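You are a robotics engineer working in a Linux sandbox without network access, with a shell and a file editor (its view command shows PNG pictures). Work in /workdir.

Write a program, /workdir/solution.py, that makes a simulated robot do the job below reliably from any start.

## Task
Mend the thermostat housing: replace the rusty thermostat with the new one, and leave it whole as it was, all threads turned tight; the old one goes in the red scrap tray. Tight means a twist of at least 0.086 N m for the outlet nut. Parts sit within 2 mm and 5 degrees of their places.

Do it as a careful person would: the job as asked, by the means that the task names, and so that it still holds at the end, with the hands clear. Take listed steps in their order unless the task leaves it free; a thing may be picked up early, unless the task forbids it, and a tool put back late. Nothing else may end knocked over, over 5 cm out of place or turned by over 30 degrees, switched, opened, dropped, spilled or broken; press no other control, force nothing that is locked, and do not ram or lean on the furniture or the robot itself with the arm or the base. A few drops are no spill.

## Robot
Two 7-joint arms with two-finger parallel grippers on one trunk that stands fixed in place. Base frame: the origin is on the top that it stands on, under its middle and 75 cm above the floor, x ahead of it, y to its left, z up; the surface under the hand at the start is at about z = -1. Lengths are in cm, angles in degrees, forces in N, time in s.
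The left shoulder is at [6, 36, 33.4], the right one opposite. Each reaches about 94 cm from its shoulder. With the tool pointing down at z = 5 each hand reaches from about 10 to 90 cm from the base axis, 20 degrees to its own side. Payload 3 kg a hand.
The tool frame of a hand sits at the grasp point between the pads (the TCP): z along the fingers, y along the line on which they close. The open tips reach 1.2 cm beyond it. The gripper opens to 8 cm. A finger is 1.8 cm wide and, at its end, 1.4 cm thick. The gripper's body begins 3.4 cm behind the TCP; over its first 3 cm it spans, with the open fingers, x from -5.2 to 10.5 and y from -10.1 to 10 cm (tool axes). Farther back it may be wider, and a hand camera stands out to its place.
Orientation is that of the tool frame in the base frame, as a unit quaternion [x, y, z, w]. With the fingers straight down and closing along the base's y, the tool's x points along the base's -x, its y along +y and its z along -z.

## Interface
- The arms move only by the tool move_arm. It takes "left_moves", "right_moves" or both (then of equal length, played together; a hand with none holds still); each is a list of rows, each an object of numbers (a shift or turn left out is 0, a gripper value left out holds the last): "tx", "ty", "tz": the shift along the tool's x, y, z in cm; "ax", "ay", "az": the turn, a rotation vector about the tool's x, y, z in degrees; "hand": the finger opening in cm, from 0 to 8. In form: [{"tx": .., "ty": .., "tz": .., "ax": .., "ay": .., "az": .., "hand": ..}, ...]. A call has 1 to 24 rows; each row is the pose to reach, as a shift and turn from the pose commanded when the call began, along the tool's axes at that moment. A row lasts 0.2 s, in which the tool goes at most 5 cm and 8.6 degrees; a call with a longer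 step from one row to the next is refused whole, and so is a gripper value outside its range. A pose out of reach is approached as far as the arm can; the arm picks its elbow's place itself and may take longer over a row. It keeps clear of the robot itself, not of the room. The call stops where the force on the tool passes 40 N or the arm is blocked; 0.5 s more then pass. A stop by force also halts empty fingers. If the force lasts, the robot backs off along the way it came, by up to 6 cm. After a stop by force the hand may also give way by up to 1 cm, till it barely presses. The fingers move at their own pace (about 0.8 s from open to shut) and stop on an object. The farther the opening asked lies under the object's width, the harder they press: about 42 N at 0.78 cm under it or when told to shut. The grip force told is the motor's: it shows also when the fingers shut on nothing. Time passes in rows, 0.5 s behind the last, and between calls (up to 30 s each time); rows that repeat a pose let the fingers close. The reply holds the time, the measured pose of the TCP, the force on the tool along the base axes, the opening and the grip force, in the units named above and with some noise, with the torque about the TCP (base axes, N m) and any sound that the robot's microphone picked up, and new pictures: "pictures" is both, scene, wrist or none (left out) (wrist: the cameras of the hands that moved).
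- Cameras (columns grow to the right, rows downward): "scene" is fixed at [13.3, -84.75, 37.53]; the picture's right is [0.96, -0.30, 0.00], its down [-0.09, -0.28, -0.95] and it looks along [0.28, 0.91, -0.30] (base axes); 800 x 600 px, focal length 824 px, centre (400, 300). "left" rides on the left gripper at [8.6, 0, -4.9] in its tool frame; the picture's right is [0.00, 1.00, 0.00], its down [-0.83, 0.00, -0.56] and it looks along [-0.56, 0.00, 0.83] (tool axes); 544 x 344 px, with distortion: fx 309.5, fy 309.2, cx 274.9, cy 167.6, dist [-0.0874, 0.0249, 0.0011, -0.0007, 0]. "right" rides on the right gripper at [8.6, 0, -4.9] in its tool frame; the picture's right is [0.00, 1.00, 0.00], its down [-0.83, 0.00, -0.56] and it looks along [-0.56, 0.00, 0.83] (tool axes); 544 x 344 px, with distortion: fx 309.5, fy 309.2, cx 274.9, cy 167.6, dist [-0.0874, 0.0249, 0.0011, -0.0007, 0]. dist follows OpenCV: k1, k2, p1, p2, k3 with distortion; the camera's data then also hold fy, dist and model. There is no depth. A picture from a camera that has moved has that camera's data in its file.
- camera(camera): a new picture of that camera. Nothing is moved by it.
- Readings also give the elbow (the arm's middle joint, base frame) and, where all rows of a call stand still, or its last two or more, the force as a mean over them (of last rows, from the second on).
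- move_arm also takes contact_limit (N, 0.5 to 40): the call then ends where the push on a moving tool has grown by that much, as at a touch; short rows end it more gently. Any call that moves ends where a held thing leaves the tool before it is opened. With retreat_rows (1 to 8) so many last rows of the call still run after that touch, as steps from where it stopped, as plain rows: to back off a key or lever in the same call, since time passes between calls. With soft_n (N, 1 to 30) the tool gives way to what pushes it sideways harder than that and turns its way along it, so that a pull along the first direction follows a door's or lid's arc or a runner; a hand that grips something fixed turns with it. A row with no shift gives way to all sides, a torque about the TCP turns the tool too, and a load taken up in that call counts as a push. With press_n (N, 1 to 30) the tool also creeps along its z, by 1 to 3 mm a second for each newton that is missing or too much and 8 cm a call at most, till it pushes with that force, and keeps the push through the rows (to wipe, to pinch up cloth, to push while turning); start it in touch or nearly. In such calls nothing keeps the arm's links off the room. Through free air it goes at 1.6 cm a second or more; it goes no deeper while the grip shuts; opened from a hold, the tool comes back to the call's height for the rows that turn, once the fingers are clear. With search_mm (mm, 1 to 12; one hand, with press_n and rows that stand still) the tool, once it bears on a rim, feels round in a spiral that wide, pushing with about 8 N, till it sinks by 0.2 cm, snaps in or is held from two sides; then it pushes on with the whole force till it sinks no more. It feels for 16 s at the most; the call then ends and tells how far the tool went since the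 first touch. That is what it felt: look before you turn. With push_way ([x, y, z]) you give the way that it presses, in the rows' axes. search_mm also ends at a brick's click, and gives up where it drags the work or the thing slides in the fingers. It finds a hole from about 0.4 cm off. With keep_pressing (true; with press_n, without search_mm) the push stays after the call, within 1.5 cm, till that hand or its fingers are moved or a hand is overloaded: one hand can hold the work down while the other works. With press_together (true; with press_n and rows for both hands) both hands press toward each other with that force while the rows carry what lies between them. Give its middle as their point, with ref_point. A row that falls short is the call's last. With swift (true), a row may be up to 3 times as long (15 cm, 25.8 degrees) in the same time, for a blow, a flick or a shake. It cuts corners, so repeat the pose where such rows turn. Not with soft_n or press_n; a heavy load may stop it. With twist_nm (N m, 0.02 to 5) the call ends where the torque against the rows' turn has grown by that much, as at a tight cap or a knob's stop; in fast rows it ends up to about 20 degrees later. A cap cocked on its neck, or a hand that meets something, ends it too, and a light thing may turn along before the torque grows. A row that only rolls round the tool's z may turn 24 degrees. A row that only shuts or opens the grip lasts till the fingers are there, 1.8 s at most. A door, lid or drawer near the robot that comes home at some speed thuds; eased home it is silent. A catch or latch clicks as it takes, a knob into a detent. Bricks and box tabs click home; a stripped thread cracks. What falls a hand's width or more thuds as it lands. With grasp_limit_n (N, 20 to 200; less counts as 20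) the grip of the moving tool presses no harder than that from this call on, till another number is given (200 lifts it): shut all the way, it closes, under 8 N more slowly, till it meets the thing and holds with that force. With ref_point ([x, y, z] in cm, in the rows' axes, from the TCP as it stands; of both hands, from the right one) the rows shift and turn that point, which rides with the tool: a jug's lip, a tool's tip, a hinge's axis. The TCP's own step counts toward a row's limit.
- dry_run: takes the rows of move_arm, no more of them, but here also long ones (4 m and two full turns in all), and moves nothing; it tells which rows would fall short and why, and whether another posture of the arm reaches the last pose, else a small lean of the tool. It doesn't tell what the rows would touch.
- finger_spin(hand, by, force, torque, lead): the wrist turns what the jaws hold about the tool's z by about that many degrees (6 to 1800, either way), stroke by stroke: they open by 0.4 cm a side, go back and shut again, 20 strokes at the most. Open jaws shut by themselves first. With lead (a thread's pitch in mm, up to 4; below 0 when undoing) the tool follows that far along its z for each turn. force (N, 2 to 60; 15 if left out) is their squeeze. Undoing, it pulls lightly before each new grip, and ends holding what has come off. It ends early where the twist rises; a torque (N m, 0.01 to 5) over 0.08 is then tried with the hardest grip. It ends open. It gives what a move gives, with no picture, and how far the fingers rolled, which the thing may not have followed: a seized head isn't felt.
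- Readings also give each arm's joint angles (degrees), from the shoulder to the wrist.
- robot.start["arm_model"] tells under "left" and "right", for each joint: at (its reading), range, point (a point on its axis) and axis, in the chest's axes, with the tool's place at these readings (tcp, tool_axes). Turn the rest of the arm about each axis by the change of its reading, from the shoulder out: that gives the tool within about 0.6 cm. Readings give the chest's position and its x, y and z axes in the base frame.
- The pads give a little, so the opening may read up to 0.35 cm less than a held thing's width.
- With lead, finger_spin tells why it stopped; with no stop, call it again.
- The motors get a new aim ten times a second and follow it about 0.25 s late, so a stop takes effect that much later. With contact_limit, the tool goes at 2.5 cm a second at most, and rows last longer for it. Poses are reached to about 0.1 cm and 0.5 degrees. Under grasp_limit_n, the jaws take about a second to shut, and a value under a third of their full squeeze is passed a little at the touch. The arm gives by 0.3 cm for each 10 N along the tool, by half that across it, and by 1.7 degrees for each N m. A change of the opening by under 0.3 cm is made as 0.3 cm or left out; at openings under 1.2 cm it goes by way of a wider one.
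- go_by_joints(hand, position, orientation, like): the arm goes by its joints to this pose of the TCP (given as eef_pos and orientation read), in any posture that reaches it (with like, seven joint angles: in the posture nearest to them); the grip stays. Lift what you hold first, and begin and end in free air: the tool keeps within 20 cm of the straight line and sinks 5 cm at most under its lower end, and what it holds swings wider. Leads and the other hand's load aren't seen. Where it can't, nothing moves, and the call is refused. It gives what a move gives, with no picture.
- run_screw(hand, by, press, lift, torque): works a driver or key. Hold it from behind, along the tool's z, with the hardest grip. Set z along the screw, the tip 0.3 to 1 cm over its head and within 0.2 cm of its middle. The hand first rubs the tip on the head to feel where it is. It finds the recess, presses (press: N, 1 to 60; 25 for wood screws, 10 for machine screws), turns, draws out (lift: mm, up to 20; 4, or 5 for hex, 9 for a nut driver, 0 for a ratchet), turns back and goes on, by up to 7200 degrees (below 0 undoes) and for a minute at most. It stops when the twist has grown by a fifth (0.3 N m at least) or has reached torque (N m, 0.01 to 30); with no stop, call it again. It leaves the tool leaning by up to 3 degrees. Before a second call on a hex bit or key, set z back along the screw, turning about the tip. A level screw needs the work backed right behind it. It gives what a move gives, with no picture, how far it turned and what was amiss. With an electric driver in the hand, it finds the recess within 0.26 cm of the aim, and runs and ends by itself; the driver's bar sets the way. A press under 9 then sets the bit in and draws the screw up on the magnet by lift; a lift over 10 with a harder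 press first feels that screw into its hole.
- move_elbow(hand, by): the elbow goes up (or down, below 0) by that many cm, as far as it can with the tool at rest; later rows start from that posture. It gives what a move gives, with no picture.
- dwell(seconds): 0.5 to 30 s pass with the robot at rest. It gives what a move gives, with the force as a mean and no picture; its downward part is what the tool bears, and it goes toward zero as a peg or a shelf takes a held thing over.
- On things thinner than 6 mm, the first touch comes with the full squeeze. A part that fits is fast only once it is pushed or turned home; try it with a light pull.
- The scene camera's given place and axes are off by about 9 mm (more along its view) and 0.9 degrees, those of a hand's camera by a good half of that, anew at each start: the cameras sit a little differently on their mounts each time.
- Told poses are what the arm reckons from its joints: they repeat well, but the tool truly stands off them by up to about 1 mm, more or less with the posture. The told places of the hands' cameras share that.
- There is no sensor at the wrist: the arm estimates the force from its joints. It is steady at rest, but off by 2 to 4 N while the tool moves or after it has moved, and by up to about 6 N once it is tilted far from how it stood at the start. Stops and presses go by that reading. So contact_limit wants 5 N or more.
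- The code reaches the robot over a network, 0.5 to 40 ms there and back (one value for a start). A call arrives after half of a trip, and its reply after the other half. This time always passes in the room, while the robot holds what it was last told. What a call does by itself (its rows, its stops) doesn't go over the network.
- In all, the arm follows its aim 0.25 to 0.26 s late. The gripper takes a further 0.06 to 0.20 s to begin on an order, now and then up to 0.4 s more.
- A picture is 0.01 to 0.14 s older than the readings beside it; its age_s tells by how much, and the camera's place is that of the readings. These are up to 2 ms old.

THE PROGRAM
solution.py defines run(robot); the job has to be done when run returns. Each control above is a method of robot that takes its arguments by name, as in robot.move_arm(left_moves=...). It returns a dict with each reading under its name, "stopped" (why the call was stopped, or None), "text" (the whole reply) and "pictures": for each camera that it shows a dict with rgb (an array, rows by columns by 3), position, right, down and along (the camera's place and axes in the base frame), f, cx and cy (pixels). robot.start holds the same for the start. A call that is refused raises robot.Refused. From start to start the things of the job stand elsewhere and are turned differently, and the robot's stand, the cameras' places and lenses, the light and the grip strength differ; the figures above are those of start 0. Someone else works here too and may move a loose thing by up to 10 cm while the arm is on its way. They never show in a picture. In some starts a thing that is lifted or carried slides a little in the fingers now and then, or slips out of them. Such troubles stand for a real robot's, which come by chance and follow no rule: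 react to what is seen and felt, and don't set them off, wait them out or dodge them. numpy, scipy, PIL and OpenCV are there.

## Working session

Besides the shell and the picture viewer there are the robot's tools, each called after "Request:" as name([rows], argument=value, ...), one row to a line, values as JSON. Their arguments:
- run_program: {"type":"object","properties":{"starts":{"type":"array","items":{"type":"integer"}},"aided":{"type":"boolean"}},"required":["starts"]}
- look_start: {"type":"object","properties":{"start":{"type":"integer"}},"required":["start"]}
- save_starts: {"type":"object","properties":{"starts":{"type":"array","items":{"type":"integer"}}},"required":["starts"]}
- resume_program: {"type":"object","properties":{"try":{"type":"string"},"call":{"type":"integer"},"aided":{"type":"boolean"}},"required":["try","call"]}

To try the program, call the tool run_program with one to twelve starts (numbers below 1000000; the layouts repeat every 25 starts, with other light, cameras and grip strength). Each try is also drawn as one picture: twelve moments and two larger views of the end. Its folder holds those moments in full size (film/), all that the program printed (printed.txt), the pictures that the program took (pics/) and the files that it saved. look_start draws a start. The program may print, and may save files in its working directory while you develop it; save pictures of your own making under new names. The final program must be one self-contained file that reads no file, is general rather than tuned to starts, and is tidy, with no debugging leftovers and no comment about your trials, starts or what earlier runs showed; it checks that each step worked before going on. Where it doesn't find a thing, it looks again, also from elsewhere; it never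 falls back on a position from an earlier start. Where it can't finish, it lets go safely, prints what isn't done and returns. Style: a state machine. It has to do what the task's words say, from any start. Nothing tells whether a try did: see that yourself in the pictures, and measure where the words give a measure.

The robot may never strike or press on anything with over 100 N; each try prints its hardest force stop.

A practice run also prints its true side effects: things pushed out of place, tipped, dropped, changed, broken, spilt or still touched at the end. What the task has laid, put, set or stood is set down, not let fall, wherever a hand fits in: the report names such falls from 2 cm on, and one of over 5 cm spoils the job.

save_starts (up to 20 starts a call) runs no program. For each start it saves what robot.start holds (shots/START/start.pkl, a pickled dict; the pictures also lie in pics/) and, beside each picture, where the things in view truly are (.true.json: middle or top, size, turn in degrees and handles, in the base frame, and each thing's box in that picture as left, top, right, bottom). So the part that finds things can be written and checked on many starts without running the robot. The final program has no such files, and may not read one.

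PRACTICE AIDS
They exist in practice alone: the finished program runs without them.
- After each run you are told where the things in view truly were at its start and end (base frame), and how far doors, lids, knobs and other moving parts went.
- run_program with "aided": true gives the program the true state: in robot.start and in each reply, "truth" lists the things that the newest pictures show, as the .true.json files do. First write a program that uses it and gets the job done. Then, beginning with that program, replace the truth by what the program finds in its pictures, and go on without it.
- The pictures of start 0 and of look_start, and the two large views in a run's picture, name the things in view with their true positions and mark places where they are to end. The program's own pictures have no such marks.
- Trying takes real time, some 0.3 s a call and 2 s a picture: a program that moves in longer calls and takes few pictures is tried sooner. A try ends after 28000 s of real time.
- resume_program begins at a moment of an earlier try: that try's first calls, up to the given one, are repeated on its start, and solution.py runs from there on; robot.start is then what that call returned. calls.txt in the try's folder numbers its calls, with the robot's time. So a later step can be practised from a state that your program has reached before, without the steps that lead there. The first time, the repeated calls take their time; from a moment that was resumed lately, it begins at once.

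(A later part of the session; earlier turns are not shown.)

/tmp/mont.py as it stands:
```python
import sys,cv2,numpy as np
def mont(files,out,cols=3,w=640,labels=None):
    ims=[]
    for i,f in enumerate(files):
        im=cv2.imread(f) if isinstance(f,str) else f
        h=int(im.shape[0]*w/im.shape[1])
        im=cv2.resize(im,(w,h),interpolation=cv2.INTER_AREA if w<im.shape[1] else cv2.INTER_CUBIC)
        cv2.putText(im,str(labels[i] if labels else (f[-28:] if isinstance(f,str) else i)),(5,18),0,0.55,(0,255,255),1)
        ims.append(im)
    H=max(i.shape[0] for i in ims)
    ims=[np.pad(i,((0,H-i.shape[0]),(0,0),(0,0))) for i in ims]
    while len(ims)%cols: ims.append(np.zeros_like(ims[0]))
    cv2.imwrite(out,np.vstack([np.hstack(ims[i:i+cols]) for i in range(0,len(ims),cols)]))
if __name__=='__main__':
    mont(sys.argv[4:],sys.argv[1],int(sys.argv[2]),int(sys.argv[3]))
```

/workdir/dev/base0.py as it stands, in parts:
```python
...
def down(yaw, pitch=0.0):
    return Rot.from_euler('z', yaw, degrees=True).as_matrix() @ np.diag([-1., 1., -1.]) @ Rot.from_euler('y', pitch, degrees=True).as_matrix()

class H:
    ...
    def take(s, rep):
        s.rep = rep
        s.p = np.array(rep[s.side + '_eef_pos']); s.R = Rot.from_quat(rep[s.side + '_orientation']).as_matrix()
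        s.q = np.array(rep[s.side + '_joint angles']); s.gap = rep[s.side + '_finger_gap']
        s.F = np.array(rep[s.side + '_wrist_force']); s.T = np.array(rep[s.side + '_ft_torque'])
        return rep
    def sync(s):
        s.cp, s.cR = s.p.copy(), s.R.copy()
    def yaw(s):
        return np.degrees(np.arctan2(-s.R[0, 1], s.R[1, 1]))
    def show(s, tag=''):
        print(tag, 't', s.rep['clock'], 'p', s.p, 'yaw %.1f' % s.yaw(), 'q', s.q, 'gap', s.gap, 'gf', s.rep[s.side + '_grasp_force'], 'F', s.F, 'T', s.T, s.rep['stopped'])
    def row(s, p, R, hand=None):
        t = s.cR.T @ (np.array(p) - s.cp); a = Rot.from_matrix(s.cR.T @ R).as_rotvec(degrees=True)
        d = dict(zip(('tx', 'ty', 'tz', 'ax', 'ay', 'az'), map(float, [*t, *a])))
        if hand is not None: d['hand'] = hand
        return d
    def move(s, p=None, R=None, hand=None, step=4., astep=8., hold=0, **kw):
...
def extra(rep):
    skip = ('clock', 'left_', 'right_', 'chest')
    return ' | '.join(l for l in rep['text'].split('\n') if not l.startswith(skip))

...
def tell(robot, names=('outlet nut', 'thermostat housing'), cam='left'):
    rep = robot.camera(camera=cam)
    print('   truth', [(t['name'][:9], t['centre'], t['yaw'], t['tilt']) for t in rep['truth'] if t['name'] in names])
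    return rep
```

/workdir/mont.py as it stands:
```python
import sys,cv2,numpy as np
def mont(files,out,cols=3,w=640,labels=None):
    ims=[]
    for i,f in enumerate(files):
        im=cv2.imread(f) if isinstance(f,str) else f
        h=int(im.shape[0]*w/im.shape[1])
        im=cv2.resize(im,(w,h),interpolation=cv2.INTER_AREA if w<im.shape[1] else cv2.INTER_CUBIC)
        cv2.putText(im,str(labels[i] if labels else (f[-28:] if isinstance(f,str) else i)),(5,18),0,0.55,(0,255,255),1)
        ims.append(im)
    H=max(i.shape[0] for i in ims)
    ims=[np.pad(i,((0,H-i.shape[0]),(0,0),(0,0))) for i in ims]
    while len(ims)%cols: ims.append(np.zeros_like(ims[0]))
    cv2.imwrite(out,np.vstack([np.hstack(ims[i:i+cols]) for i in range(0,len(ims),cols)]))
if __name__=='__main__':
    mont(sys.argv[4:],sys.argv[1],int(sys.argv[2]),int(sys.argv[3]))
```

```bash
cd /workdir; head -30 runs/007_start0/printed.txt
```

```text
 t 4.6 p [18.48 -2.   10.97] yaw -86.1 q [ 78.7   2.8  -6.7 156.1   0.7  21.3 -14.7] gap 2.24 gf 0.1 F [-0.4  0.7  1.9] T [-0.03 -0.01  0.14] None
 t 6.4 p [18.49 -2.15  7.74] yaw -86.1 q [ 82.4   9.4  -9.3 155.3   5.3  15.8 -18.1] gap 2.24 gf 0.1 F [0.3 0.5 0.9] T [-0.09  0.15  0.06] None
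turned t 9.9 p [18.54 -2.1   7.75] yaw -26.0 q [ 90.8   9.7 -16.8 155.2  10.2  15.9  38.4] gap 1.26 gf 18.8 F [ 0.2 -0.2  1.5] T [-0.01  0.07  0.1 ] None
      0 1.44 [-0.08  0.13  0.04] [('thermosta', [20.7, -6.7, 3.2], -86.0, 0), ('outlet nu', [18.5, -2.1, 6.8], -57.0, 0)] 8.7
   truth [('thermosta', [20.7, -6.7, 3.2], -86.0, 0), ('outlet nu', [26.3, -5.8, 6.8], -86.0, 0), ('outlet nu', [18.5, -2.1, 6.8], -57.0, 0), ('outlet nu', [19.1, -10.7, 6.8], -86.0, 0)]
turned t 15.8 p [18.5  -2.11  7.73] yaw -25.9 q [ 90.9   9.7 -16.8 155.2  10.2  16.   38.6] gap 1.26 gf 21.0 F [ 0.9 -0.5  1.3] T [ 0.07  0.1  -0.08] None
      1 1.26 [-0.07  0.14  0.07] [('thermosta', [20.7, -6.7, 3.2], -86.0, 0), ('outlet nu', [18.5, -2.1, 6.8], 4.0, 0)] 8.6
turned t 22.3 p [18.51 -2.1   7.82] yaw -25.7 q [ 90.9   9.5 -16.8 155.3  10.2  15.8  38.7] gap 1.26 gf 20.7 F [0.3 3.1 2.6] T [-0.09  0.19 -0.09] None
      2 1.26 [ 0.    0.13 -0.03] [('thermosta', [20.7, -6.7, 3.2], -86.0, 0), ('outlet nu', [18.5, -2.1, 6.8], 64.0, 0)] 10.4
turned t 28.3 p [18.52 -2.09  7.81] yaw -26.0 q [ 90.5   9.5 -16.5 155.3  10.2  15.8  38.5] gap 1.26 gf 20.6 F [ 0.3 -0.5  0.7] T [-0.06  0.12  0.07] None
      3 1.26 [ 0.13 -0.14  0.11] [('thermosta', [20.7, -6.7, 3.2], -86.0, 0), ('outlet nu', [18.5, -2.1, 6.9], 124.0, 0)] 10.4
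turned t 35.2 p [18.56 -2.14  7.81] yaw -25.7 q [ 89.6   9.6 -15.7 155.2   9.6  16.   39.2] gap 1.26 gf 20.5 F [ 1.8 -0.6  1.8] T [0.1  0.25 0.06] None
      4 1.26 [ 0.14  0.05 -0.02] [('thermosta', [20.7, -6.8, 3.2], -86.0, 0), ('outlet nu', [18.5, -2.2, 6.9], -176.0, 0)] 11.8
   truth [('thermosta', [20.7, -6.8, 3.2], -86.0, 0), ('outlet nu', [26.3, -5.9, 6.8], -86.0, 0), ('outlet nu', [18.5, -2.2, 6.9], -176.0, 0), ('outlet nu', [19.2, -10.8, 6.8], -86.0, 0)]
turned t 42.0 p [18.54 -2.12  7.87] yaw -25.8 q [ 89.4   9.3 -15.6 155.2   9.2  16.1  39.3] gap 1.26 gf 20.2 F [-0.2 -0.4  0.4] T [-0.13  0.19  0.03] None
      5 1.26 [-0.02  0.2   0.12] [('thermosta', [20.7, -6.8, 3.2], -86.0, 0), ('outlet nu', [18.5, -2.1, 6.9], -116.0, 0)] 8.5
turned t 48.0 p [18.54 -2.1   7.87] yaw -26.0 q [ 88.9   9.3 -15.2 155.3   9.1  16.1  39.2] gap 1.26 gf 20.4 F [ 0.  -1.1  1.1] T [0.06 0.13 0.07] None
      6 1.26 [ 0.11  0.14 -0.01] [('thermosta', [20.8, -6.8, 3.2], -86.0, 0), ('outlet nu', [18.6, -2.1, 6.9], -56.0, 0)] 9.3
turned t 53.9 p [18.54 -2.1   7.88] yaw -25.7 q [ 89.1   9.3 -15.3 155.3   9.4  16.1  39.2] gap 1.26 gf 20.3 F [-0.4 -1.5  0.6] T [0.04 0.18 0.  ] None
      7 1.26 [-0.01  0.31  0.11] [('thermosta', [20.8, -6.8, 3.2], -86.0, 0), ('outlet nu', [18.6, -2.1, 6.9], 4.0, 0)] 9.6
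turned t 60.1 p [18.54 -2.1   7.89] yaw -25.8 q [ 89.6   9.2 -15.8 155.5   9.5  15.7  39.2] gap 1.26 gf 20.8 F [ 0.2 -1.8  2.3] T [0.14 0.16 0.  ] None
      8 1.26 [-0.09 -0.02  0.08] [('thermosta', [20.8, -6.8, 3.2], -86.0, 0), ('outlet nu', [18.6, -2.1, 7.0], 64.0, 0)] 8.4
   truth [('thermosta', [20.8, -6.8, 3.2], -86.0, 0), ('outlet nu', [26.4, -5.9, 6.8], -86.0, 0), ('outlet nu', [18.6, -2.1, 7.0], 64.0, 0), ('outlet nu', [19.2, -10.8, 6.8], -86.0, 0)]
turned t 66.0 p [18.51 -2.1   7.94] yaw -25.8 q [ 90.1   9.2 -16.2 155.4   9.7  15.7  39. ] gap 1.26 gf 20.4 F [0.4 0.8 1.6] T [-0.09  0.15  0.03] None
      9 1.26 [0.21 0.02 0.03] [('thermosta', [20.7, -6.8, 3.2], -86.0, 0), ('outlet nu', [18.5, -2.1, 7.0], 124.0, 0)] 9.0
turned t 72.0 p [18.53 -2.1   7.94] yaw -25.9 q [ 90.2   9.2 -16.3 155.4   9.6  15.8  38.9] gap 1.26 gf 20.8 F [ 1.3 -0.3  1.1] T [0.04 0.14 0.09] None
      10 1.26 [ 0.06  0.13 -0.07] [('thermosta', [20.7, -6.7, 3.2], -86.0, 0), ('outlet nu', [18.5, -2.1, 7.0], -176.0, 0)] 8.8
turned t 78.7 p [18.54 -2.09  7.95] yaw -25.8 q [ 90.8   9.3 -16.9 155.4   9.9  15.9  38.9] gap 1.26 gf 20.5 F [-0.1  0.9  2.2] T [-0.13  0.19  0.05] None
      11 1.26 [0.07 0.14 0.07] [('thermosta', [20.8, -6.7, 3.2], -86.0, 0), ('outlet nu', [18.6, -2.1, 7.0], -116.0, 0)] 8.2
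turned t 84.4 p [18.55 -2.09  7.99] yaw -26.0 q [ 90.6   9.2 -16.7 155.4   9.7  16.   38.8] gap 1.26 gf 20.5 F [0.6 0.7 1.3] T [-0.16  0.08  0.04] None
```

```bash
cd /workdir && tail -3 runs/007_start0/calls.txt; python3 - <<'E'
import cv2,numpy as np
from mont import mont
a=cv2.imread('shots/0/pics/000_scene.png')[0:220,470:750]
b=cv2.imread('shots/25/pics/000_scene.png')[20:240,520:800]
c=cv2.imread('shots/22/pics/000_scene.png')[130:350,520:800]
d=cv2.imread('shots/18/pics/000_scene.png')[0:170,90:306]
mont([a,b,c,d],'view/a.png',2,840)
E
cat > dev/e4.py <<'E'
def run(robot):
    h = H(robot, 'left')
    h.cR = down(-86)
    lead = 0.125 / 6
    for k in range(14):
        t0 = time.time(); c0 = h.rep['clock']
        rows = []
        for j in range(3):
            rows.append(dict(tz=-lead * j, hand=1.1))
            rows += [dict(tz=-lead * (j + i / 3), az=-20. * i) for i in (1, 2, 3)]
            rows.append(dict(tz=-lead * (j + 1), az=-60., hand=1.85))
            rows += [dict(tz=-lead * (j + 1), az=-20. * i) for i in (2, 1, 0)]
        h.take(robot.move_arm(left_moves=rows, grasp_limit_n=200)); h.show()
        print('     ', k, [(t['name'][:9], t['centre'], t['yaw'], t['tilt']) for t in h.rep['truth'] if t['name'] in ('outlet nut', 'thermostat housing')][:3:2], round(time.time() - t0, 1), round(h.rep['clock'] - c0, 1), extra(h.rep))
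    tell(robot)
E
cat dev/base0.py dev/e4.py > solution.py
```

```text
104 153.2 s move_arm
105 154.3 s move_arm
106 154.3 s camera
```

View /workdir/view/a.png

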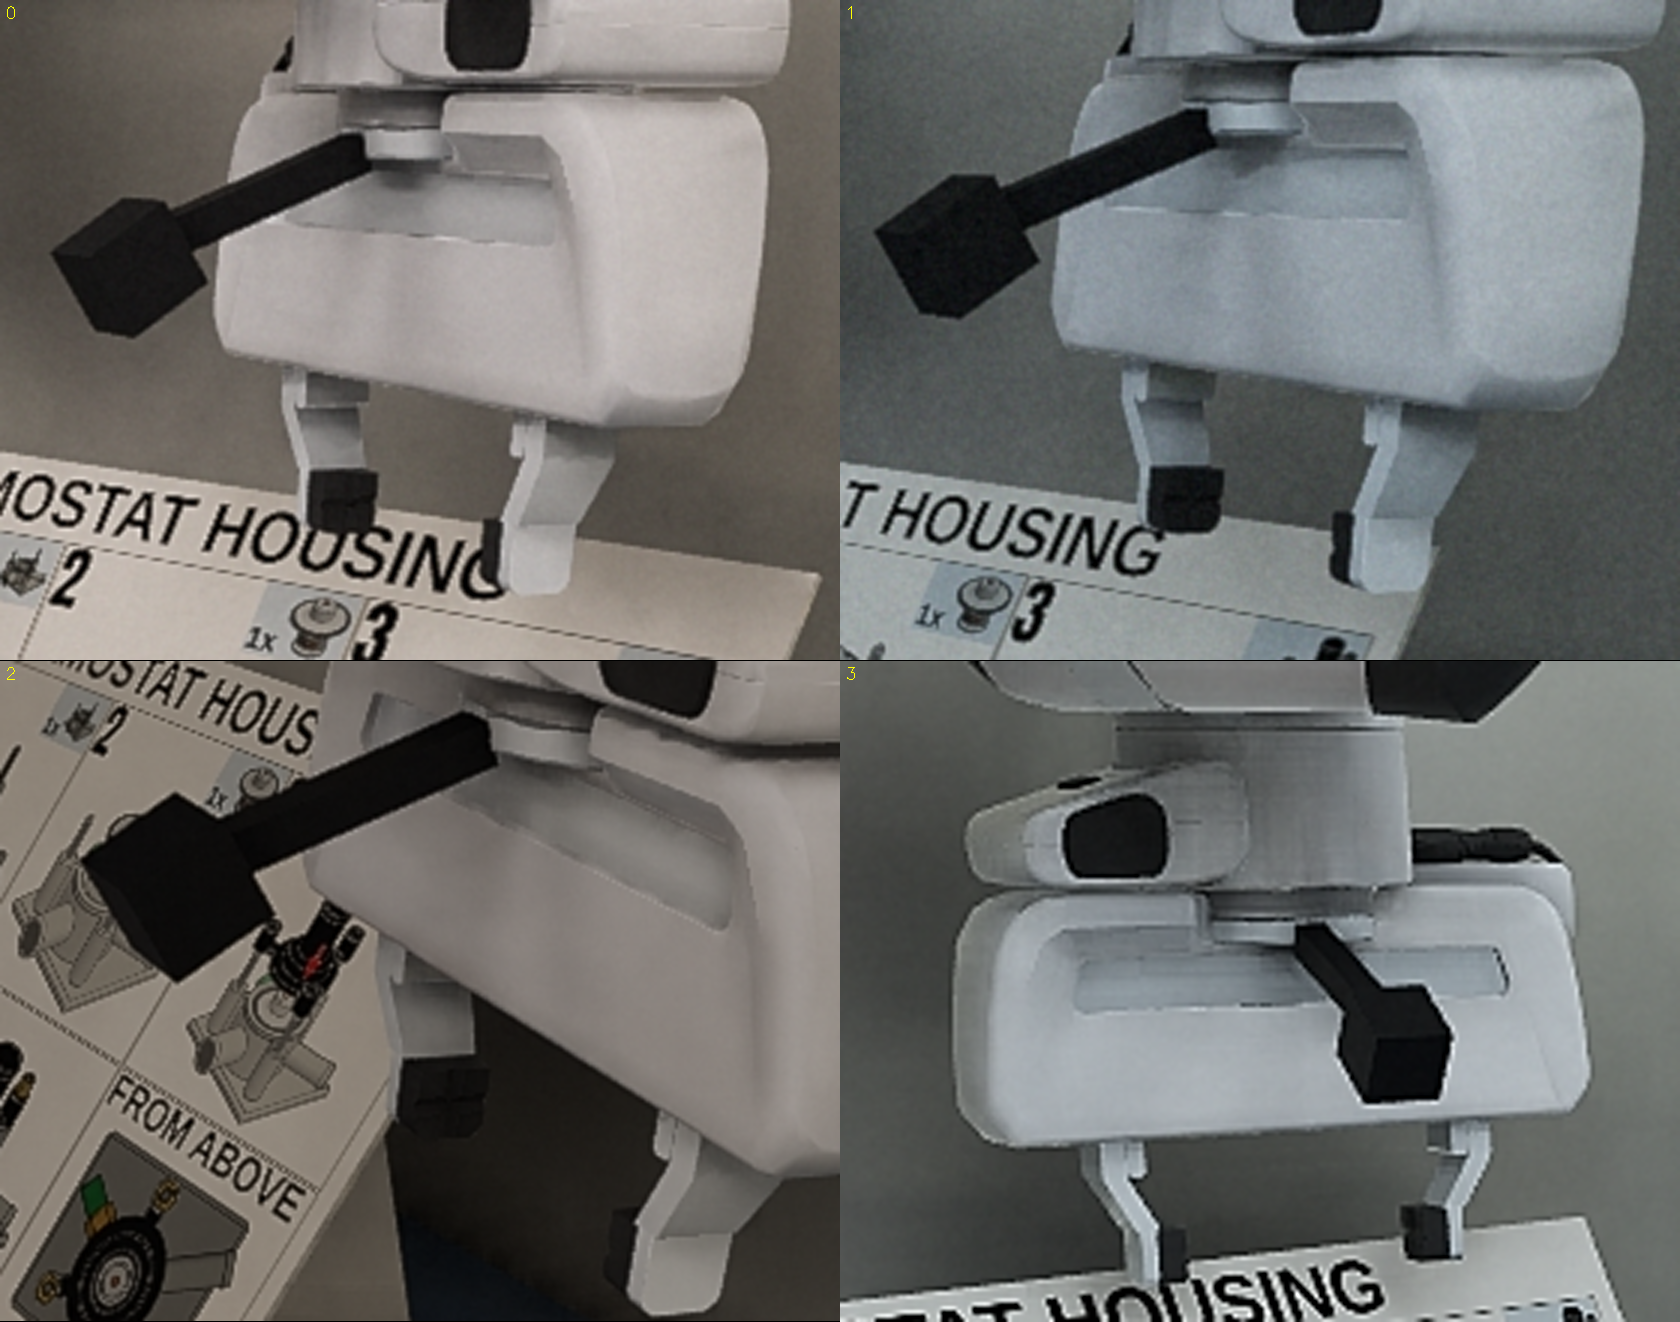

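Request:
resume_program(try="007_start0", call=105, aided=true)

```text
start 0: the program ran to its end; ended at 264 s after 15 calls; force stops 0; side effects: none; picture: runs/008_start0/film.png
truly, at the start (base frame, cm): thermostat housing middle [20.7, -6.7, 3.2], turned -86.0 degrees; new thermostat middle [22.6, -26.7, 1.1], turned 70.0 degrees; water outlet middle [22.5, -6.2, 7.2], turned -86.0 degrees; outlet nut middle [26.3, -5.9, 6.8], turned -86.0 degrees; outlet nut middle [18.5, -2.1, 6.8], turned -86.0 degrees; outlet nut middle [19.1, -10.7, 6.8], turned -86.0 degrees; scrap top [17.3, 9.8, -0.6], turned -78.0 degrees; leaflet middle [49.9, -9.6, 12.3], turned -67.0 degrees
truly, at the end (base frame, cm): thermostat housing middle [20.8, -6.7, 3.2], turned -85.0 degrees; new thermostat middle [22.6, -26.7, 1.1], turned 70.0 degrees; water outlet middle [22.6, -6.1, 7.2], turned -85.0 degrees; outlet nut middle [26.4, -5.8, 6.8], turned -85.0 degrees; outlet nut middle [18.5, -2.2, 7.5], turned -116.0 degrees; outlet nut middle [19.3, -10.8, 6.8], turned -85.0 degrees; scrap top [17.3, 9.8, -0.6], turned -78.0 degrees; red scrap tray middle [17.3, 9.8, 0.5], turned -78.0 degrees; leaflet middle [49.9, -9.6, 12.3], turned -67.0 degrees
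.1, 7.5], 64.0, 0)] 9.9 7.7 left joints allow a turn about the tool's z of: [200.0, -170.0]
 t 217.0 p [18.5  -2.09  8.62] yaw -86.3 q [ 76.9   7.4  -4.6 155.7   2.5  17.  -16.4] gap 1.84 gf 0.1 F [ 1.1 -0.5  1.7] T [-0.01  0.16  0.08] None
      7 [('thermosta', [20.8, -6.7, 3.2], -85.0, 0), ('outlet nu', [18.5, -2.1, 7.5], -120.0, 0)] 11.0 8.0 left joints allow a turn about the tool's z of: [200.0, -170.0]
 t 225.1 p [18.52 -2.11  8.77] yaw -86.2 q [ 79.2   7.2  -6.8 155.7   3.5  17.3 -17. ] gap 1.84 gf 0.1 F [1.4 0.3 1.1] T [-0.14  0.25  0.05] None
      8 [('thermosta', [20.8, -6.7, 3.2], -85.0, 0), ('outlet nu', [18.5, -2.1, 7.5], 58.0, 0)] 9.9 8.1 left joints allow a turn about the tool's z of: [200.0, -170.0]
 t 232.8 p [18.49 -2.12  8.79] yaw -86.2 q [ 76.7   7.1  -4.4 155.7   2.6  17.1 -16.3] gap 1.84 gf 0.2 F [-0.4 -1.5 -0.2] T [ 0.02 -0.03  0.1 ] None
      9 [('thermosta', [20.8, -6.7, 3.2], -85.0, 0), ('outlet nu', [18.6, -2.1, 7.5], -122.0, 0)] 8.8 7.7 left joints allow a turn about the tool's z of: [200.0, -170.0]
 t 240.7 p [18.51 -2.11  8.88] yaw -86.3 q [ 79.3   7.   -6.8 155.8   3.2  17.4 -16.8] gap 1.84 gf 0.1 F [ 0.7 -1.6  0.9] T [0.23 0.16 0.07] None
      10 [('thermosta', [20.8, -6.7, 3.2], -85.0, 0), ('outlet nu', [18.6, -2.1, 7.5], 61.0, 0)] 9.0 7.9 left joints allow a turn about the tool's z of: [200.0, -170.0]
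 t 248.6 p [18.55 -2.1   8.96] yaw -86.1 q [ 77.    6.8  -4.8 155.8   2.6  17.4 -16.4] gap 1.84 gf 0.0 F [ 0.7 -0.6  1.5] T [-0.05  0.16 -0.09] None
      11 [('thermosta', [20.8, -6.7, 3.2], -85.0, 0), ('outlet nu', [18.6, -2.1, 7.5], -118.0, 0)] 9.2 7.9 left joints allow a turn about the tool's z of: [200.0, -170.0]
 t 256.1 p [18.5  -2.13  8.98] yaw -86.2 q [ 81.    6.8  -8.5 155.7   3.2  17.7 -16.6] gap 1.84 gf 0.0 F [ 0.9 -1.   0.7] T [0.07 0.26 0.04] None
      12 [('thermosta', [20.8, -6.7, 3.2], -85.0, 0), ('outlet nu', [18.5, -2.2, 7.5], 62.0, 0)] 8.2 7.5 left joints allow a turn about the tool's z of: [200.0, -140.0]
 t 263.9 p [18.48 -2.14  9.02] yaw -86.3 q [ 79.3   6.7  -6.8 155.7   2.8  17.6 -16.5] gap 1.84 gf 0.0 F [ 0.5 -1.4  1.5] T [0.03 0.18 0.  ] None
      13 [('thermosta', [20.8, -6.7, 3.2], -85.0, 0), ('outlet nu', [18.5, -2.2, 7.5], -116.0, 0)] 9.6 7.8 left joints allow a turn about the tool's z of: [200.0, -140.0]
   truth [('thermosta', [20.8, -6.7, 3.2], -85.0, 0), ('outlet nu', [26.4, -5.8, 6.8], -85.0, 0), ('outlet nu', [18.5, -2.2, 7.5], -116.0, 0), ('outlet nu', [19.3, -10.8, 6.8], -85.0, 0)]
```

```bash
cd /workdir; ls runs; head -12 runs/008*/printed.txt
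```

```text
004_start7
005_start0
006_start0
007_start0
008_start0
 t 161.8 p [18.48 -2.11  8.23] yaw -86.5 q [ 79.2   8.3  -6.6 155.6   3.   16.3 -16.8] gap 1.86 gf 0.0 F [ 0.  -1.5  1.7] T [0.06 0.07 0.01] None
      0 [('thermosta', [20.8, -6.7, 3.2], -85.0, 0), ('outlet nu', [18.5, -2.1, 7.3], 64.0, 0)] 10.2 7.5 left joints allow a turn about the tool's z of: [240.0, -170.0]
 t 169.3 p [18.5  -2.14  8.32] yaw -86.4 q [ 79.9   8.1  -7.3 155.5   3.2  16.7 -16.8] gap 1.86 gf 0.1 F [0.2 0.6 0.5] T [-0.1   0.05 -0.02] None
      1 [('thermosta', [20.8, -6.7, 3.2], -85.0, 0), ('outlet nu', [18.5, -2.1, 7.4], -116.0, 0)] 11.2 7.5 left joints allow a turn about the tool's z of: [240.0, -170.0]
 t 177.0 p [18.48 -2.13  8.41] yaw -86.0 q [ 82.    8.   -9.1 155.6   4.8  16.5 -17.7] gap 1.86 gf 0.0 F [-0.2 -0.8  1.8] T [0.09 0.05 0.06] None
      2 [('thermosta', [20.8, -6.7, 3.2], -85.0, 0), ('outlet nu', [18.6, -2.1, 7.5], 60.0, 0)] 9.7 7.7 left joints allow a turn about the tool's z of: [240.0, -170.0]
 t 184.9 p [18.54 -2.07  8.44] yaw -86.3 q [ 78.8   7.8  -6.4 155.6   3.   16.9 -16.7] gap 1.86 gf 0.0 F [ 0.4 -0.2  0.9] T [0.08 0.13 0.07] None
      3 [('thermosta', [20.8, -6.7, 3.2], -85.0, 0), ('outlet nu', [18.5, -2.1, 7.5], -118.0, 0)] 11.5 7.9 left joints allow a turn about the tool's z of: [200.0, -170.0]
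 t 193.2 p [18.49 -2.11  8.51] yaw -86.3 q [ 80.3   7.8  -7.7 155.6   3.6  16.9 -17.1] gap 1.86 gf 0.1 F [ 0.4 -1.1  1.8] T [-0.08  0.08 -0.03] None
      4 [('thermosta', [20.8, -6.7, 3.2], -85.0, 0), ('outlet nu', [18.5, -2.1, 7.5], 64.0, 0)] 11.2 8.3 left joints allow a turn about the tool's z of: [200.0, -170.0]
 t 201.3 p [18.49 -2.09  8.54] yaw -86.3 q [ 78.3   7.6  -5.9 155.7   2.9  16.8 -16.5] gap 1.86 gf 0.1 F [ 1.1 -1.5  1.5] T [0.02 0.21 0.09] None
      5 [('thermosta', [20.8, -6.7, 3.2], -85.0, 0), ('outlet nu', [18.5, -2.1, 7.5], -116.0, 0)] 11.5 8.1 left joints allow a turn about the tool's z of: [200.0, -170.0]
```

```bash
cd /workdir && cat >> dev/base0.py <<'E'

def tr(h, names=('outlet nut', 'thermostat housing')):
    return [(t['name'][:3], t['centre'], t['yaw'], t['tilt']) for t in h.rep['truth'] if t['name'] in names]

def strokes(h, n, way, grip=1.1):
    lead = 0.125 / 6
    while n > 0:
        m = min(3, n); n -= m
        rows = []
        for j in range(m):
            rows.append(dict(tz=way * lead * j, hand=grip))
            rows += [dict(tz=way * lead * (j + i / 3), az=way * 20. * i) for i in (1, 2, 3)]
            rows.append(dict(tz=way * lead * (j + 1), az=way * 60., hand=1.85))
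            rows += [dict(tz=way * lead * (j + 1), az=way * 20. * i) for i in (2, 1, 0)]
        rep = h.take(h.r.move_arm(**{h.side + '_moves': rows}, grasp_limit_n=200))
        h.cp = h.cp + h.cR[:, 2] * way * lead * m
        if rep['stopped']: h.show('STOP'); h.sync(); return
E
cat > dev/e5.py <<'E'
def run(robot):
    h = H(robot, 'left')
    h.cR = down(-86); h.cp = np.array([18.5, -2.1, 7.7 + 24 * 0.125 / 6])
    h.move(R=down(-26), astep=20.1)
    strokes(h, 22, 1); h.show(); print(tr(h))
    for k in range(3):
        h.move(hand=0, hold=4); h.show('closed'); print(extra(h.rep))
        for a in range(5, 61, 5):
            h.move(R=down(-26 - a), hold=2); T1 = h.T; y1 = h.yaw()
            rep = h.take(robot.dwell(seconds=0.5))
            print(k, a, 'yaw %.1f' % y1, h.gap, h.rep['left_grasp_force'], T1, h.T, h.F, tr(h)[:3:2])
        print(extra(rep))
        h.move(hand=1.85, hold=2); h.show('opened')
        h.move(R=down(-26), astep=20.1)
    tell(robot)
E
cat dev/base0.py dev/e5.py > solution.py
```

```text
(no output)
```

Request:
resume_program(try="007_start0", call=105, aided=true)

```text
start 0: the program ran to its end; ended at 302 s after 91 calls; force stops 0; side effects: th outlet is still touched; picture: runs/009_start0/film.png
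truly, at the start (base frame, cm): thermostat housing middle [20.7, -6.7, 3.2], turned -86.0 degrees; new thermostat middle [22.6, -26.7, 1.1], turned 70.0 degrees; water outlet middle [22.5, -6.2, 7.2], turned -86.0 degrees; outlet nut middle [26.3, -5.9, 6.8], turned -86.0 degrees; outlet nut middle [18.5, -2.1, 6.8], turned -86.0 degrees; outlet nut middle [19.1, -10.7, 6.8], turned -86.0 degrees; scrap top [17.3, 9.8, -0.6], turned -78.0 degrees; leaflet middle [49.9, -9.6, 12.3], turned -67.0 degrees
truly, at the end (base frame, cm): thermostat housing middle [14.4, -5.4, 3.2], turned -165.0 degrees; new thermostat middle [22.6, -26.7, 1.1], turned 70.0 degrees; water outlet middle [15.3, -7.1, 7.2], turned -165.0 degrees; outlet nut middle [16.3, -10.7, 6.8], turned -165.0 degrees; outlet nut middle [18.6, -2.4, 6.8], turned -174.0 degrees; outlet nut middle [10.2, -4.6, 6.8], turned -165.0 degrees; scrap top [17.3, 10.1, -0.6], turned -79.0 degrees; red scrap tray middle [17.3, 10.1, 0.5], turned -79.0 degrees; leaflet middle [49.9, -9.6, 12.3], turned -67.0 degrees
[ 1.4 -0.5  1.6] T [0.06 0.24 0.03] None
closed t 274.4 p [18.5  -2.11  7.73] yaw -25.7 q [ 90.6   9.7 -16.5 155.4  10.   15.4  39. ] gap 1.24 gf 42.1 F [-1.1 -1.3  0.6] T [ 0.15 -0.07  0.09] None
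left joints allow a turn about the tool's z of: [300.0, -110.0]
2 5 yaw -30.7 1.24 42.0 [0.13 0.31 0.26] [0.09 0.14 0.24] [1.9 0.  2.4] [('the', [18.7, -7.2, 3.2], -110.0, 0), ('out', [18.6, -2.1, 6.8], -119.0, 0)]
2 10 yaw -35.6 1.24 41.8 [ 0.04 -0.02  0.12] [0.06 0.14 0.14] [-0.7 -0.8  2.7] [('the', [18.2, -7.2, 3.2], -115.0, 0), ('out', [18.5, -2.1, 6.8], -124.0, 0)]
2 15 yaw -40.6 1.24 42.0 [0.06 0.16 0.1 ] [0.04 0.16 0.14] [ 2.6 -2.4  1.2] [('the', [17.8, -7.2, 3.2], -120.0, 0), ('out', [18.6, -2.1, 6.8], -129.0, 0)]
2 20 yaw -45.8 1.24 41.8 [-0.11  0.14  0.13] [-0.05  0.05  0.18] [-1.3 -0.2  2.3] [('the', [17.3, -7.1, 3.2], -125.0, 0), ('out', [18.5, -2.1, 6.8], -134.0, 0)]
2 25 yaw -50.7 1.24 41.7 [0.04 0.16 0.22] [0.12 0.   0.17] [ 2.6 -1.3  1.3] [('the', [16.9, -7.0, 3.2], -130.0, 0), ('out', [18.6, -2.2, 6.8], -139.0, 0)]
2 30 yaw -55.7 1.24 41.8 [-0.11  0.1   0.16] [-0.1  -0.05  0.11] [ 0.  -0.3  0.6] [('the', [16.5, -6.8, 3.2], -135.0, 0), ('out', [18.5, -2.2, 6.8], -144.0, 0)]
2 35 yaw -60.7 1.24 42.4 [-0.01 -0.01  0.06] [-0.17  0.06  0.09] [-0.3 -0.3  3. ] [('the', [16.1, -6.6, 3.2], -140.0, 0), ('out', [18.6, -2.1, 6.8], -149.0, 0)]
2 40 yaw -65.9 1.24 42.3 [-0.06  0.01  0.11] [-0.06  0.14  0.09] [ 0.8 -0.8  1.2] [('the', [15.7, -6.4, 3.2], -145.0, 0), ('out', [18.6, -2.1, 6.8], -154.0, 0)]
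2 45 yaw -70.8 1.24 42.2 [0.05 0.41 0.09] [0.02 0.4  0.17] [1.4 0.6 0.9] [('the', [15.4, -6.1, 3.2], -150.0, 0), ('out', [18.6, -2.1, 6.8], -159.0, 0)]
2 50 yaw -75.9 1.24 42.0 [-0.16  0.06  0.08] [-0.13  0.09  0.1 ] [-1.1  0.   1.2] [('the', [15.0, -5.8, 3.2], -155.0, 0), ('out', [18.6, -2.1, 6.8], -164.0, 0)]
2 55 yaw -80.8 1.24 41.5 [-0.22 -0.11  0.23] [-0.25 -0.1   0.19] [2.1 0.3 1.1] [('the', [14.8, -5.6, 3.2], -160.0, 0), ('out', [18.6, -2.2, 6.8], -169.0, 0)]
2 60 yaw -85.8 1.24 41.7 [-0.06  0.22  0.11] [-0.06  0.26  0.11] [-2.3 -0.6  3.3] [('the', [14.4, -5.2, 3.2], -165.0, 0), ('out', [18.5, -2.2, 6.8], -174.0, 0)]

opened t 301.1 p [18.49 -2.12  7.81] yaw -85.9 q [ 77.9   9.1  -5.3 155.5   3.4  15.4 -16.6] gap 1.84 gf 0.1 F [0.1 0.  1.2] T [-0.09  0.21 -0.04] None
   truth [('thermosta', [14.4, -5.4, 3.2], -165.0, 0), ('outlet nu', [16.3, -10.7, 6.8], -165.0, 0), ('outlet nu', [18.6, -2.4, 6.8], -174.0, 0), ('outlet nu', [10.2, -4.6, 6.8], -165.0, 0)]
```

```bash
cd /workdir; head -38 runs/009*/printed.txt; head -12 runs/009*/calls.txt; tail -3 runs/009*/calls.txt
```

```text
 t 213.4 p [18.49 -2.1   7.75] yaw -25.8 q [ 90.7   9.6 -16.5 155.4  10.2  15.6  38.7] gap 1.86 gf 0.0 F [ 0.2  0.3 -0.1] T [-0.07  0.03  0.  ] None
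[('the', [20.7, -6.7, 3.2], -85.0, 0), ('out', [26.3, -5.8, 6.8], -85.0, 0), ('out', [18.5, -2.1, 6.8], 5.0, 0), ('out', [19.2, -10.7, 6.8], -85.0, 0)]
closed t 215.1 p [18.51 -2.1   7.77] yaw -25.9 q [ 90.6   9.6 -16.5 155.4  10.1  15.6  38.7] gap 1.24 gf 41.6 F [-0.3  0.1  0.3] T [-0.06 -0.04 -0.03] None
left joints allow a turn about the tool's z of: [300.0, -110.0]
0 5 yaw -30.9 1.24 42.0 [0.06 0.12 0.01] [0.07 0.16 0.01] [ 0.9 -0.4  1.9] [('the', [20.7, -6.7, 3.2], -85.0, 0), ('out', [18.5, -2.1, 6.8], 0.0, 0)]
0 10 yaw -35.7 1.24 42.2 [0.08 0.09 0.  ] [ 0.07  0.13 -0.02] [ 0.8 -0.6  2.3] [('the', [20.7, -6.7, 3.2], -85.0, 0), ('out', [18.5, -2.1, 6.8], -5.0, 0)]
0 15 yaw -41.1 1.24 42.1 [-0.11  0.17  0.03] [-0.09  0.17  0.02] [ 1.1 -0.3  1.7] [('the', [20.7, -6.7, 3.2], -85.0, 0), ('out', [18.5, -2.1, 6.8], -11.0, 0)]
0 20 yaw -46.1 1.24 42.4 [-0.13  0.14 -0.03] [-0.1   0.11 -0.04] [0.  0.3 1.3] [('the', [20.7, -6.7, 3.2], -85.0, 0), ('out', [18.5, -2.1, 6.8], -16.0, 0)]
0 25 yaw -51.0 1.24 42.2 [-0.16  0.11 -0.02] [-0.15  0.16 -0.05] [ 0.  -0.4  2.1] [('the', [20.7, -6.7, 3.2], -85.0, 0), ('out', [18.5, -2.1, 6.8], -21.0, 0)]
0 30 yaw -55.9 1.24 42.4 [ 0.07  0.07 -0.04] [ 0.08  0.05 -0.05] [-0.1 -0.5  1.1] [('the', [20.7, -6.7, 3.2], -85.0, 0), ('out', [18.5, -2.1, 6.8], -26.0, 0)]
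0 35 yaw -60.8 1.24 42.1 [-0.05  0.17 -0.06] [-0.04  0.21 -0.05] [ 0.7 -0.8  1.8] [('the', [20.7, -6.7, 3.2], -85.0, 0), ('out', [18.5, -2.1, 6.8], -30.0, 0)]
0 40 yaw -66.1 1.24 42.4 [-0.27  0.08 -0.06] [-0.26  0.05 -0.05] [-0.5  0.7  0.6] [('the', [20.7, -6.7, 3.2], -85.0, 0), ('out', [18.5, -2.1, 6.8], -36.0, 0)]
0 45 yaw -70.9 1.24 42.3 [-0.07  0.18  0.03] [-0.04  0.2   0.03] [-0.1 -0.4  0.9] [('the', [20.7, -6.7, 3.2], -85.0, 0), ('out', [18.5, -2.1, 6.8], -41.0, 0)]
0 50 yaw -76.0 1.24 42.2 [-0.05  0.15 -0.02] [-0.06  0.12  0.03] [-0.4 -0.3  2.6] [('the', [20.7, -6.7, 3.2], -86.0, 0), ('out', [18.5, -2.1, 6.8], -46.0, 0)]
0 55 yaw -81.1 1.24 41.9 [-0.07  0.07 -0.01] [-0.06  0.09  0.  ] [0.4 0.  1. ] [('the', [20.7, -6.7, 3.2], -86.0, 0), ('out', [18.5, -2.1, 6.8], -51.0, 0)]
0 60 yaw -86.1 1.24 42.5 [-0.01  0.16  0.05] [0.   0.11 0.08] [ 0.5 -1.   2.4] [('the', [20.7, -6.7, 3.2], -86.0, 0), ('out', [18.5, -2.1, 6.8], -56.0, 0)]

opened t 241.8 p [18.48 -2.1   7.74] yaw -86.0 q [ 78.    9.2  -5.4 155.5   3.5  15.4 -16.7] gap 1.84 gf 0.1 F [ 0.7 -1.   1.8] T [-0.01  0.17  0.06] None
closed t 244.7 p [18.5  -2.1   7.74] yaw -25.8 q [ 90.3   9.6 -16.2 155.4   9.9  15.5  38.9] gap 1.24 gf 41.8 F [-0.2  1.1  0.3] T [0.03 0.05 0.04] None
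left joints allow a turn about the tool's z of: [300.0, -110.0]
1 5 yaw -30.9 1.24 42.1 [0.09 0.08 0.  ] [ 0.07  0.08 -0.01] [ 0.  -0.9  1. ] [('the', [20.7, -6.7, 3.2], -85.0, 0), ('out', [18.5, -2.1, 6.8], -61.0, 0)]
1 10 yaw -35.9 1.24 42.1 [0.14 0.01 0.1 ] [0.13 0.   0.07] [-0.4 -1.8  2.3] [('the', [20.7, -6.7, 3.2], -85.0, 0), ('out', [18.5, -2.1, 6.8], -66.0, 0)]
1 15 yaw -41.0 1.24 42.4 [-0.06  0.   -0.04] [-0.03 -0.02 -0.02] [-0.9 -0.3  0.9] [('the', [20.7, -6.7, 3.2], -85.0, 0), ('out', [18.5, -2.1, 6.8], -71.0, 0)]
1 20 yaw -45.8 1.24 41.5 [-0.15  0.17  0.03] [-0.17  0.09  0.01] [-0.1 -0.9  1.6] [('the', [20.7, -6.7, 3.2], -85.0, 0), ('out', [18.5, -2.1, 6.8], -76.0, 0)]
1 25 yaw -51.0 1.24 42.0 [-0.1   0.17  0.13] [-0.12  0.31  0.02] [0.4 0.3 2.6] [('the', [20.7, -6.7, 3.2], -85.0, 0), ('out', [18.5, -2.1, 6.8], -81.0, 0)]
1 30 yaw -55.8 1.24 41.8 [0.03 0.1  0.09] [ 0.01 -0.01  0.09] [-0.3 -1.   1.6] [('the', [20.7, -6.7, 3.2], -85.0, 0), ('out', [18.5, -2.1, 6.8], -86.0, 0)]
1 35 yaw -60.7 1.24 42.2 [-0.1   0.16  0.21] [-0.17 -0.12  0.1 ] [1.3 0.1 1.5] [('the', [20.7, -6.7, 3.2], -86.0, 0), ('out', [18.5, -2.1, 6.8], -90.0, 0)]
1 40 yaw -65.6 1.24 42.1 [0.03 0.11 0.21] [-0.09  0.12  0.14] [ 2.3 -0.3  0.4] [('the', [20.6, -6.8, 3.2], -88.0, 0), ('out', [18.5, -2.1, 6.8], -94.0, 0)]
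1 45 yaw -70.6 1.24 41.8 [-0.08  0.12  0.19] [0.03 0.17 0.27] [ 2.1 -0.5  1.6] [('the', [20.3, -6.9, 3.2], -91.0, 0), ('out', [18.6, -2.1, 6.8], -99.0, 0)]
1 50 yaw -75.8 1.24 42.5 [-0.01  0.13  0.27] [0.05 0.28 0.21] [1.4 0.9 3.5] [('the', [19.9, -7.0, 3.2], -96.0, 0), ('out', [18.5, -2.1, 6.8], -104.0, 0)]
1 55 yaw -80.7 1.24 41.6 [0.04 0.2  0.12] [0.06 0.19 0.23] [ 1.5 -2.   1.7] [('the', [19.5, -7.1, 3.2], -101.0, 0), ('out', [18.6, -2.1, 6.8], -109.0, 0)]
1 60 yaw -85.5 1.24 41.8 [0.07 0.13 0.1 ] [0.03 0.32 0.07] [-0.4 -0.4  1.6] [('the', [19.0, -7.2, 3.2], -106.0, 0), ('out', [18.6, -2.1, 6.8], -114.0, 0)]

opened t 271.4 p [18.5  -2.11  7.74] yaw -86.1 q [ 77.5   9.2  -5.  155.5   3.3  15.2 -16.7] gap 1.84 gf 0.1 F [ 1.4 -0.5  1.6] T [0.06 0.24 0.03] None
closed t 274.4 p [18.5  -2.11  7.73] yaw -25.7 q [ 90.6   9.7 -16.5 155.4  10.   15.4  39. ] gap 1.24 gf 42.1 F [-1.1 -1.3  0.6] T [ 0.15 -0.07  0.09] None
left joints allow a turn about the tool's z of: [300.0, -110.0]
2 5 yaw -30.7 1.24 42.0 [0.13 0.31 0.26] [0.09 0.14 0.24] [1.9 0.  2.4] [('the', [18.7, -7.2, 3.2], -110.0, 0), ('out', [18.6, -2.1, 6.8], -119.0, 0)]
2 10 yaw -35.6 1.24 41.8 [ 0.04 -0.02  0.12] [0.06 0.14 0.14] [-0.7 -0.8  2.7] [('the', [18.2, -7.2, 3.2], -115.0, 0), ('out', [18.5, -2.1, 6.8], -124.0, 0)]
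1 2.9 s move_arm
2 4.6 s move_arm
3 6.4 s move_arm
4 7.8 s move_arm
5 9.9 s move_arm
6 9.9 s camera
7 11.3 s move_arm
8 12.6 s move_arm
9 13.7 s move_arm
10 15.8 s move_arm
11 17.3 s move_arm
12 18.4 s move_arm
194 301.1 s move_arm
195 302.3 s move_arm
196 302.3 s camera
```

```bash
cd /workdir && python3 - <<'E'
import json,numpy as np
L={}
for s in [0,1,2,3,4,5,6,57,8,9,10,11,37,13,38,14,15,16,17,18,19,20,21,22,23,24]:
    t=json.load(open(f'shots/{s}/pics/000_scene.true.json'))['things']
    d={x['name']:x for x in t}
    o=d['water outlet']; a=np.radians(o['yaw'])
    c=np.array(o['centre'][:2])-1.2*np.array([-np.sin(a),np.cos(a)])
    tr=d.get('scrap') or d.get('red scrap tray')
    lf=d.get('leaflet')
    L[s]=dict(c=[round(c[0],1),round(c[1],1)],yaw=o['yaw'],new=d['new thermostat']['centre'][:2],tray=(tr.get('top') or tr.get('centre'))[:2]+[tr['yaw']] if tr else None,leaf=lf['centre'][:2]+[lf['yaw']] if lf else None)
json.dump(L,open('dev/layouts.json','w'))
open('dev/layouts.py','w').write('LAY = '+json.dumps(L).replace('null','None')+'\n')
E
cat > dev/e6.py <<'E'
def run(robot):
    hs = {s: H(robot, s) for s in ('left', 'right')}
    sg = {'left': 1, 'right': -1}
    for s, h in hs.items():
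        h.move([h.cp[0], h.cp[1], 40])
        h.move([42, sg[s] * 55, 42], down(sg[s] * 30))
        h.move([20, sg[s] * 78, 42], down(sg[s] * 70)); h.show()
    log = []
    for s, h in hs.items():
        h.move([42, sg[s] * 55, 42], down(sg[s] * 30))
        h.move([42, sg[s] * 20, 38], down(-sg[s] * 20))
        y0 = -sg[s] * 60
        h.move([28, 0, 32], down(y0)); h.show()
        def test(p, z, ys):
            rows = [h.row([28, 0, 32], down((y0 + ys[0]) / 2))]
            rows = []
            for pos, y in [([*p, 30], ys[0])] + [([*p, z], y) for y in ys]:
                r = h.row(pos, h.cR); r['az'] = float(y0 - y); rows.append(r)
            t0 = time.time()
            rep = robot.dry_run(**{s + '_moves': rows})
            log.append((s, list(p), z, ys, rep['text'], time.time() - t0))
            t = rep['text']
            return '#' if t.startswith('every') else ('.' if 'no clear posture' in t or 'no posture' in t else '+')
        for k in ('6', '15', '23', '37', '21'):
            l = LAY[k]
            t0 = time.time()
            out = ''
            for i in range(3):
                a = l['yaw'] + 90 + 120 * i
                p = np.array(l['c']) + 5 * np.array([np.cos(np.radians(a)), np.sin(np.radians(a))])
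                mid = -sg[s] * 120
                for y in (a + 180, a):
                    y = (y - mid + 180) % 360 - 180 + mid
                    out += test(p, 8, [y - 30, y + 30])
                out += ' '
            out += ' new ' + ''.join(test(l['new'], 3, [-sg[s] * y]) for y in range(-60, 300, 30))
            print(s, k, l['c'], l['new'], out, round(time.time() - t0, 1))
        h.move([42, sg[s] * 20, 38], down(-sg[s] * 20))
        h.move([42, sg[s] * 55, 42], down(sg[s] * 30))
        h.move([20, sg[s] * 78, 42], down(sg[s] * 70))
    pickle.dump(log, open('log.pkl', 'wb'))
E
cat dev/base0.py dev/layouts.py dev/e6.py > solution.py
```

```text
(no output)
```

Request:
run_program(starts=[2], aided=true)

```text
start 2: the program ran to its end; ended at 46 s after 198 calls; force stops 0; side effects: none; picture: runs/010_start2/film.png
truly, at the start (base frame, cm): thermostat housing middle [19.2, -11.5, 3.6], turned -105.0 degrees; new thermostat middle [22.9, -30.5, 1.5], turned 130.0 degrees; water outlet middle [21.1, -11.6, 7.6], turned -105.0 degrees; outlet nut middle [24.7, -12.6, 7.2], turned -105.0 degrees; outlet nut middle [18.6, -6.4, 7.2], turned -105.0 degrees; outlet nut middle [16.3, -14.8, 7.2], turned -105.0 degrees; scrap top [19.8, 11.5, -0.2], turned -87.0 degrees; leaflet middle [47.7, -26.1, 12.7], turned -80.0 degrees
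truly, at the end (base frame, cm): thermostat housing middle [19.2, -11.5, 3.6], turned -105.0 degrees; new thermostat middle [22.9, -30.5, 1.5], turned 130.0 degrees; water outlet middle [21.1, -11.6, 7.6], turned -105.0 degrees; outlet nut middle [24.7, -12.6, 7.2], turned -105.0 degrees; outlet nut middle [18.6, -6.4, 7.2], turned -105.0 degrees; outlet nut middle [16.3, -14.8, 7.2], turned -105.0 degrees; scrap top [19.8, 11.5, -0.2], turned -87.0 degrees
 t 7.2 p [20.01 78.02 42.04] yaw 69.9 q [-17.1 -31.5 -44.8 126.6 -21.9  78.   17.3] gap 8.0 gf 0.0 F [ 0.   0.  -0.3] T [ 0.01 -0.08 -0.02] None
 t 12.7 p [ 20.17 -78.01  41.96] yaw -70.0 q [-40.7 -23.8 -26.3 127.6 -10.7  74.1   7.9] gap 8.0 gf 0.0 F [ 0.2 -0.1 -0.2] T [0.01 0.02 0.08] None
 t 20.7 p [27.9   0.03 31.98] yaw -60.0 q [ 49.2 -21.5   9.  142.9   3.8  58.2  -4.4] gap 8.0 gf 0.1 F [1.7 0.7 0.7] T [-0.11  0.42 -0.19] None
left 6 [7.5, -13.8] [26.5, -10.4] ++ +. ..  new ############ 2.8
left 15 [9.8, -19.4] [24.4, -46.2] +. .. ..  new ............ 5.4
left 23 [16.1, 10.0] [-1.4, 19.8] ## ## ++  new +..........+ 3.7
left 37 [8.7, 17.2] [11.5, -7.4] .. .. ++  new ++#.######## 3.9
left 21 [22.4, -8.3] [3.1, -16.3] ## ## ##  new .+.+++++.+.. 3.5
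 t 36.4 p [27.9  -0.07 31.95] yaw 60.3 q [ 25.4 -24.7  31.3 142.5  14.6  60.  -13.4] gap 8.0 gf 0.0 F [ 0.3 -1.1  0.2] T [ 0.38 -0.4   0.26] None
right 6 [7.5, -13.8] [26.5, -10.4] +# ++ ..  new ############ 2.4
right 15 [9.8, -19.4] [24.4, -46.2] +. .. ..  new ++++++++++++ 4.1
right 23 [16.1, 10.0] [-1.4, 19.8] ## ## ++  new ....++...... 4.2
right 37 [8.7, 17.2] [11.5, -7.4] .. .. ##  new +.++++++++++ 4.7
right 21 [22.4, -8.3] [3.1, -16.3] ## ## #+  new ++.....+..++ 3.3
```

```bash
cd /workdir; python3 - <<'E'
import pickle,glob,re,collections,numpy as np
log=pickle.load(open(glob.glob('runs/010*/log.pkl')[0],'rb'))
c=collections.defaultdict(list)
for l in log: c[re.sub(r'row [\d, ]+|-?\d+\.?\d*|left|right','_',l[4])].append(l)
for k,v in c.items(): print(len(v),round(np.mean([x[5] for x in v]),2),v[0][4])
E
```

```text
28 0.24 left hand would fall short: row 2, 3 (row 2: the arm would meet the robot's body; short by 9.4 cm and 0.0 degrees; another posture of the arm reaches the last pose)
16 0.26 left hand would fall short: row 2, 3 (row 2: joint 1, 7 at its end (1 is at the shoulder); short by 13.3 cm and 0.0 degrees; another posture of the arm reaches the last pose)
16 0.22 left hand would fall short: row 2, 3 (row 2: the arm would meet the robot's body; short by 21.9 cm and 0.0 degrees; no clear posture reaches the last pose from here; it does with the tool turned by [15.0, -2.0, 0.0] degrees about the base axes)
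18 0.3 left hand would fall short: row 1, 2, 3 (row 1: the arm would meet the other arm; short by 7.1 cm and 57.0 degrees; no clear posture reaches the last pose from here; it does with the tool turned by [-28.0, -12.0, 0.0] degrees about the base axes)
55 0.1 every row is in reach
6 0.28 left hand would fall short: row 1, 2, 3 (row 1: the arm would meet the other arm; short by 3.2 cm and 18.0 degrees; another posture of the arm reaches the last pose)
13 0.3 left hand would fall short: row 1, 2, 3 (row 1: the arm would meet the other arm; short by 13.8 cm and 110.0 degrees; no clear posture reaches the last pose from here)
4 0.28 left hand would fall short: row 1, 2 (row 1: the arm is stretched; short by 5.9 cm and 15.0 degrees; no clear posture reaches the last pose from here)
1 0.21 left hand would fall short: row 1, 2 (row 1: joint 2, 4, 7 at its end (1 is at the shoulder); short by 1.6 cm and 5.0 degrees; another posture of the arm reaches the last pose)
2 0.2 left hand would fall short: row 1, 2 (row 1: the arm would meet the robot's body; short by 3.7 cm and 6.0 degrees; no clear posture reaches the last pose from here)
14 0.23 left hand would fall short: row 2 (row 2: joint 2, 4 at its end (1 is at the shoulder); short by 27.0 cm and 0.0 degrees; no clear posture reaches the last pose from here; it does with the tool turned by [30.0, 0.0, 0.0] degrees about the base axes)
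1 0.24 left hand would fall short: row 2 (row 2: joint 1, 2, 4 at its end (1 is at the shoulder); short by 26.6 cm and 0.0 degrees; no clear posture reaches the last pose from here)
1 0.27 right hand would fall short: row 1, 2, 3 (row 1: joint 2, 4 at its end (1 is at the shoulder); short by 5.1 cm and 28.0 degrees; no clear posture reaches the last pose from here)
5 0.27 right hand would fall short: row 2 (row 2: joint 4 at its end (1 is at the shoulder); short by 4.2 cm and 0.0 degrees; another posture of the arm reaches the last pose)
```

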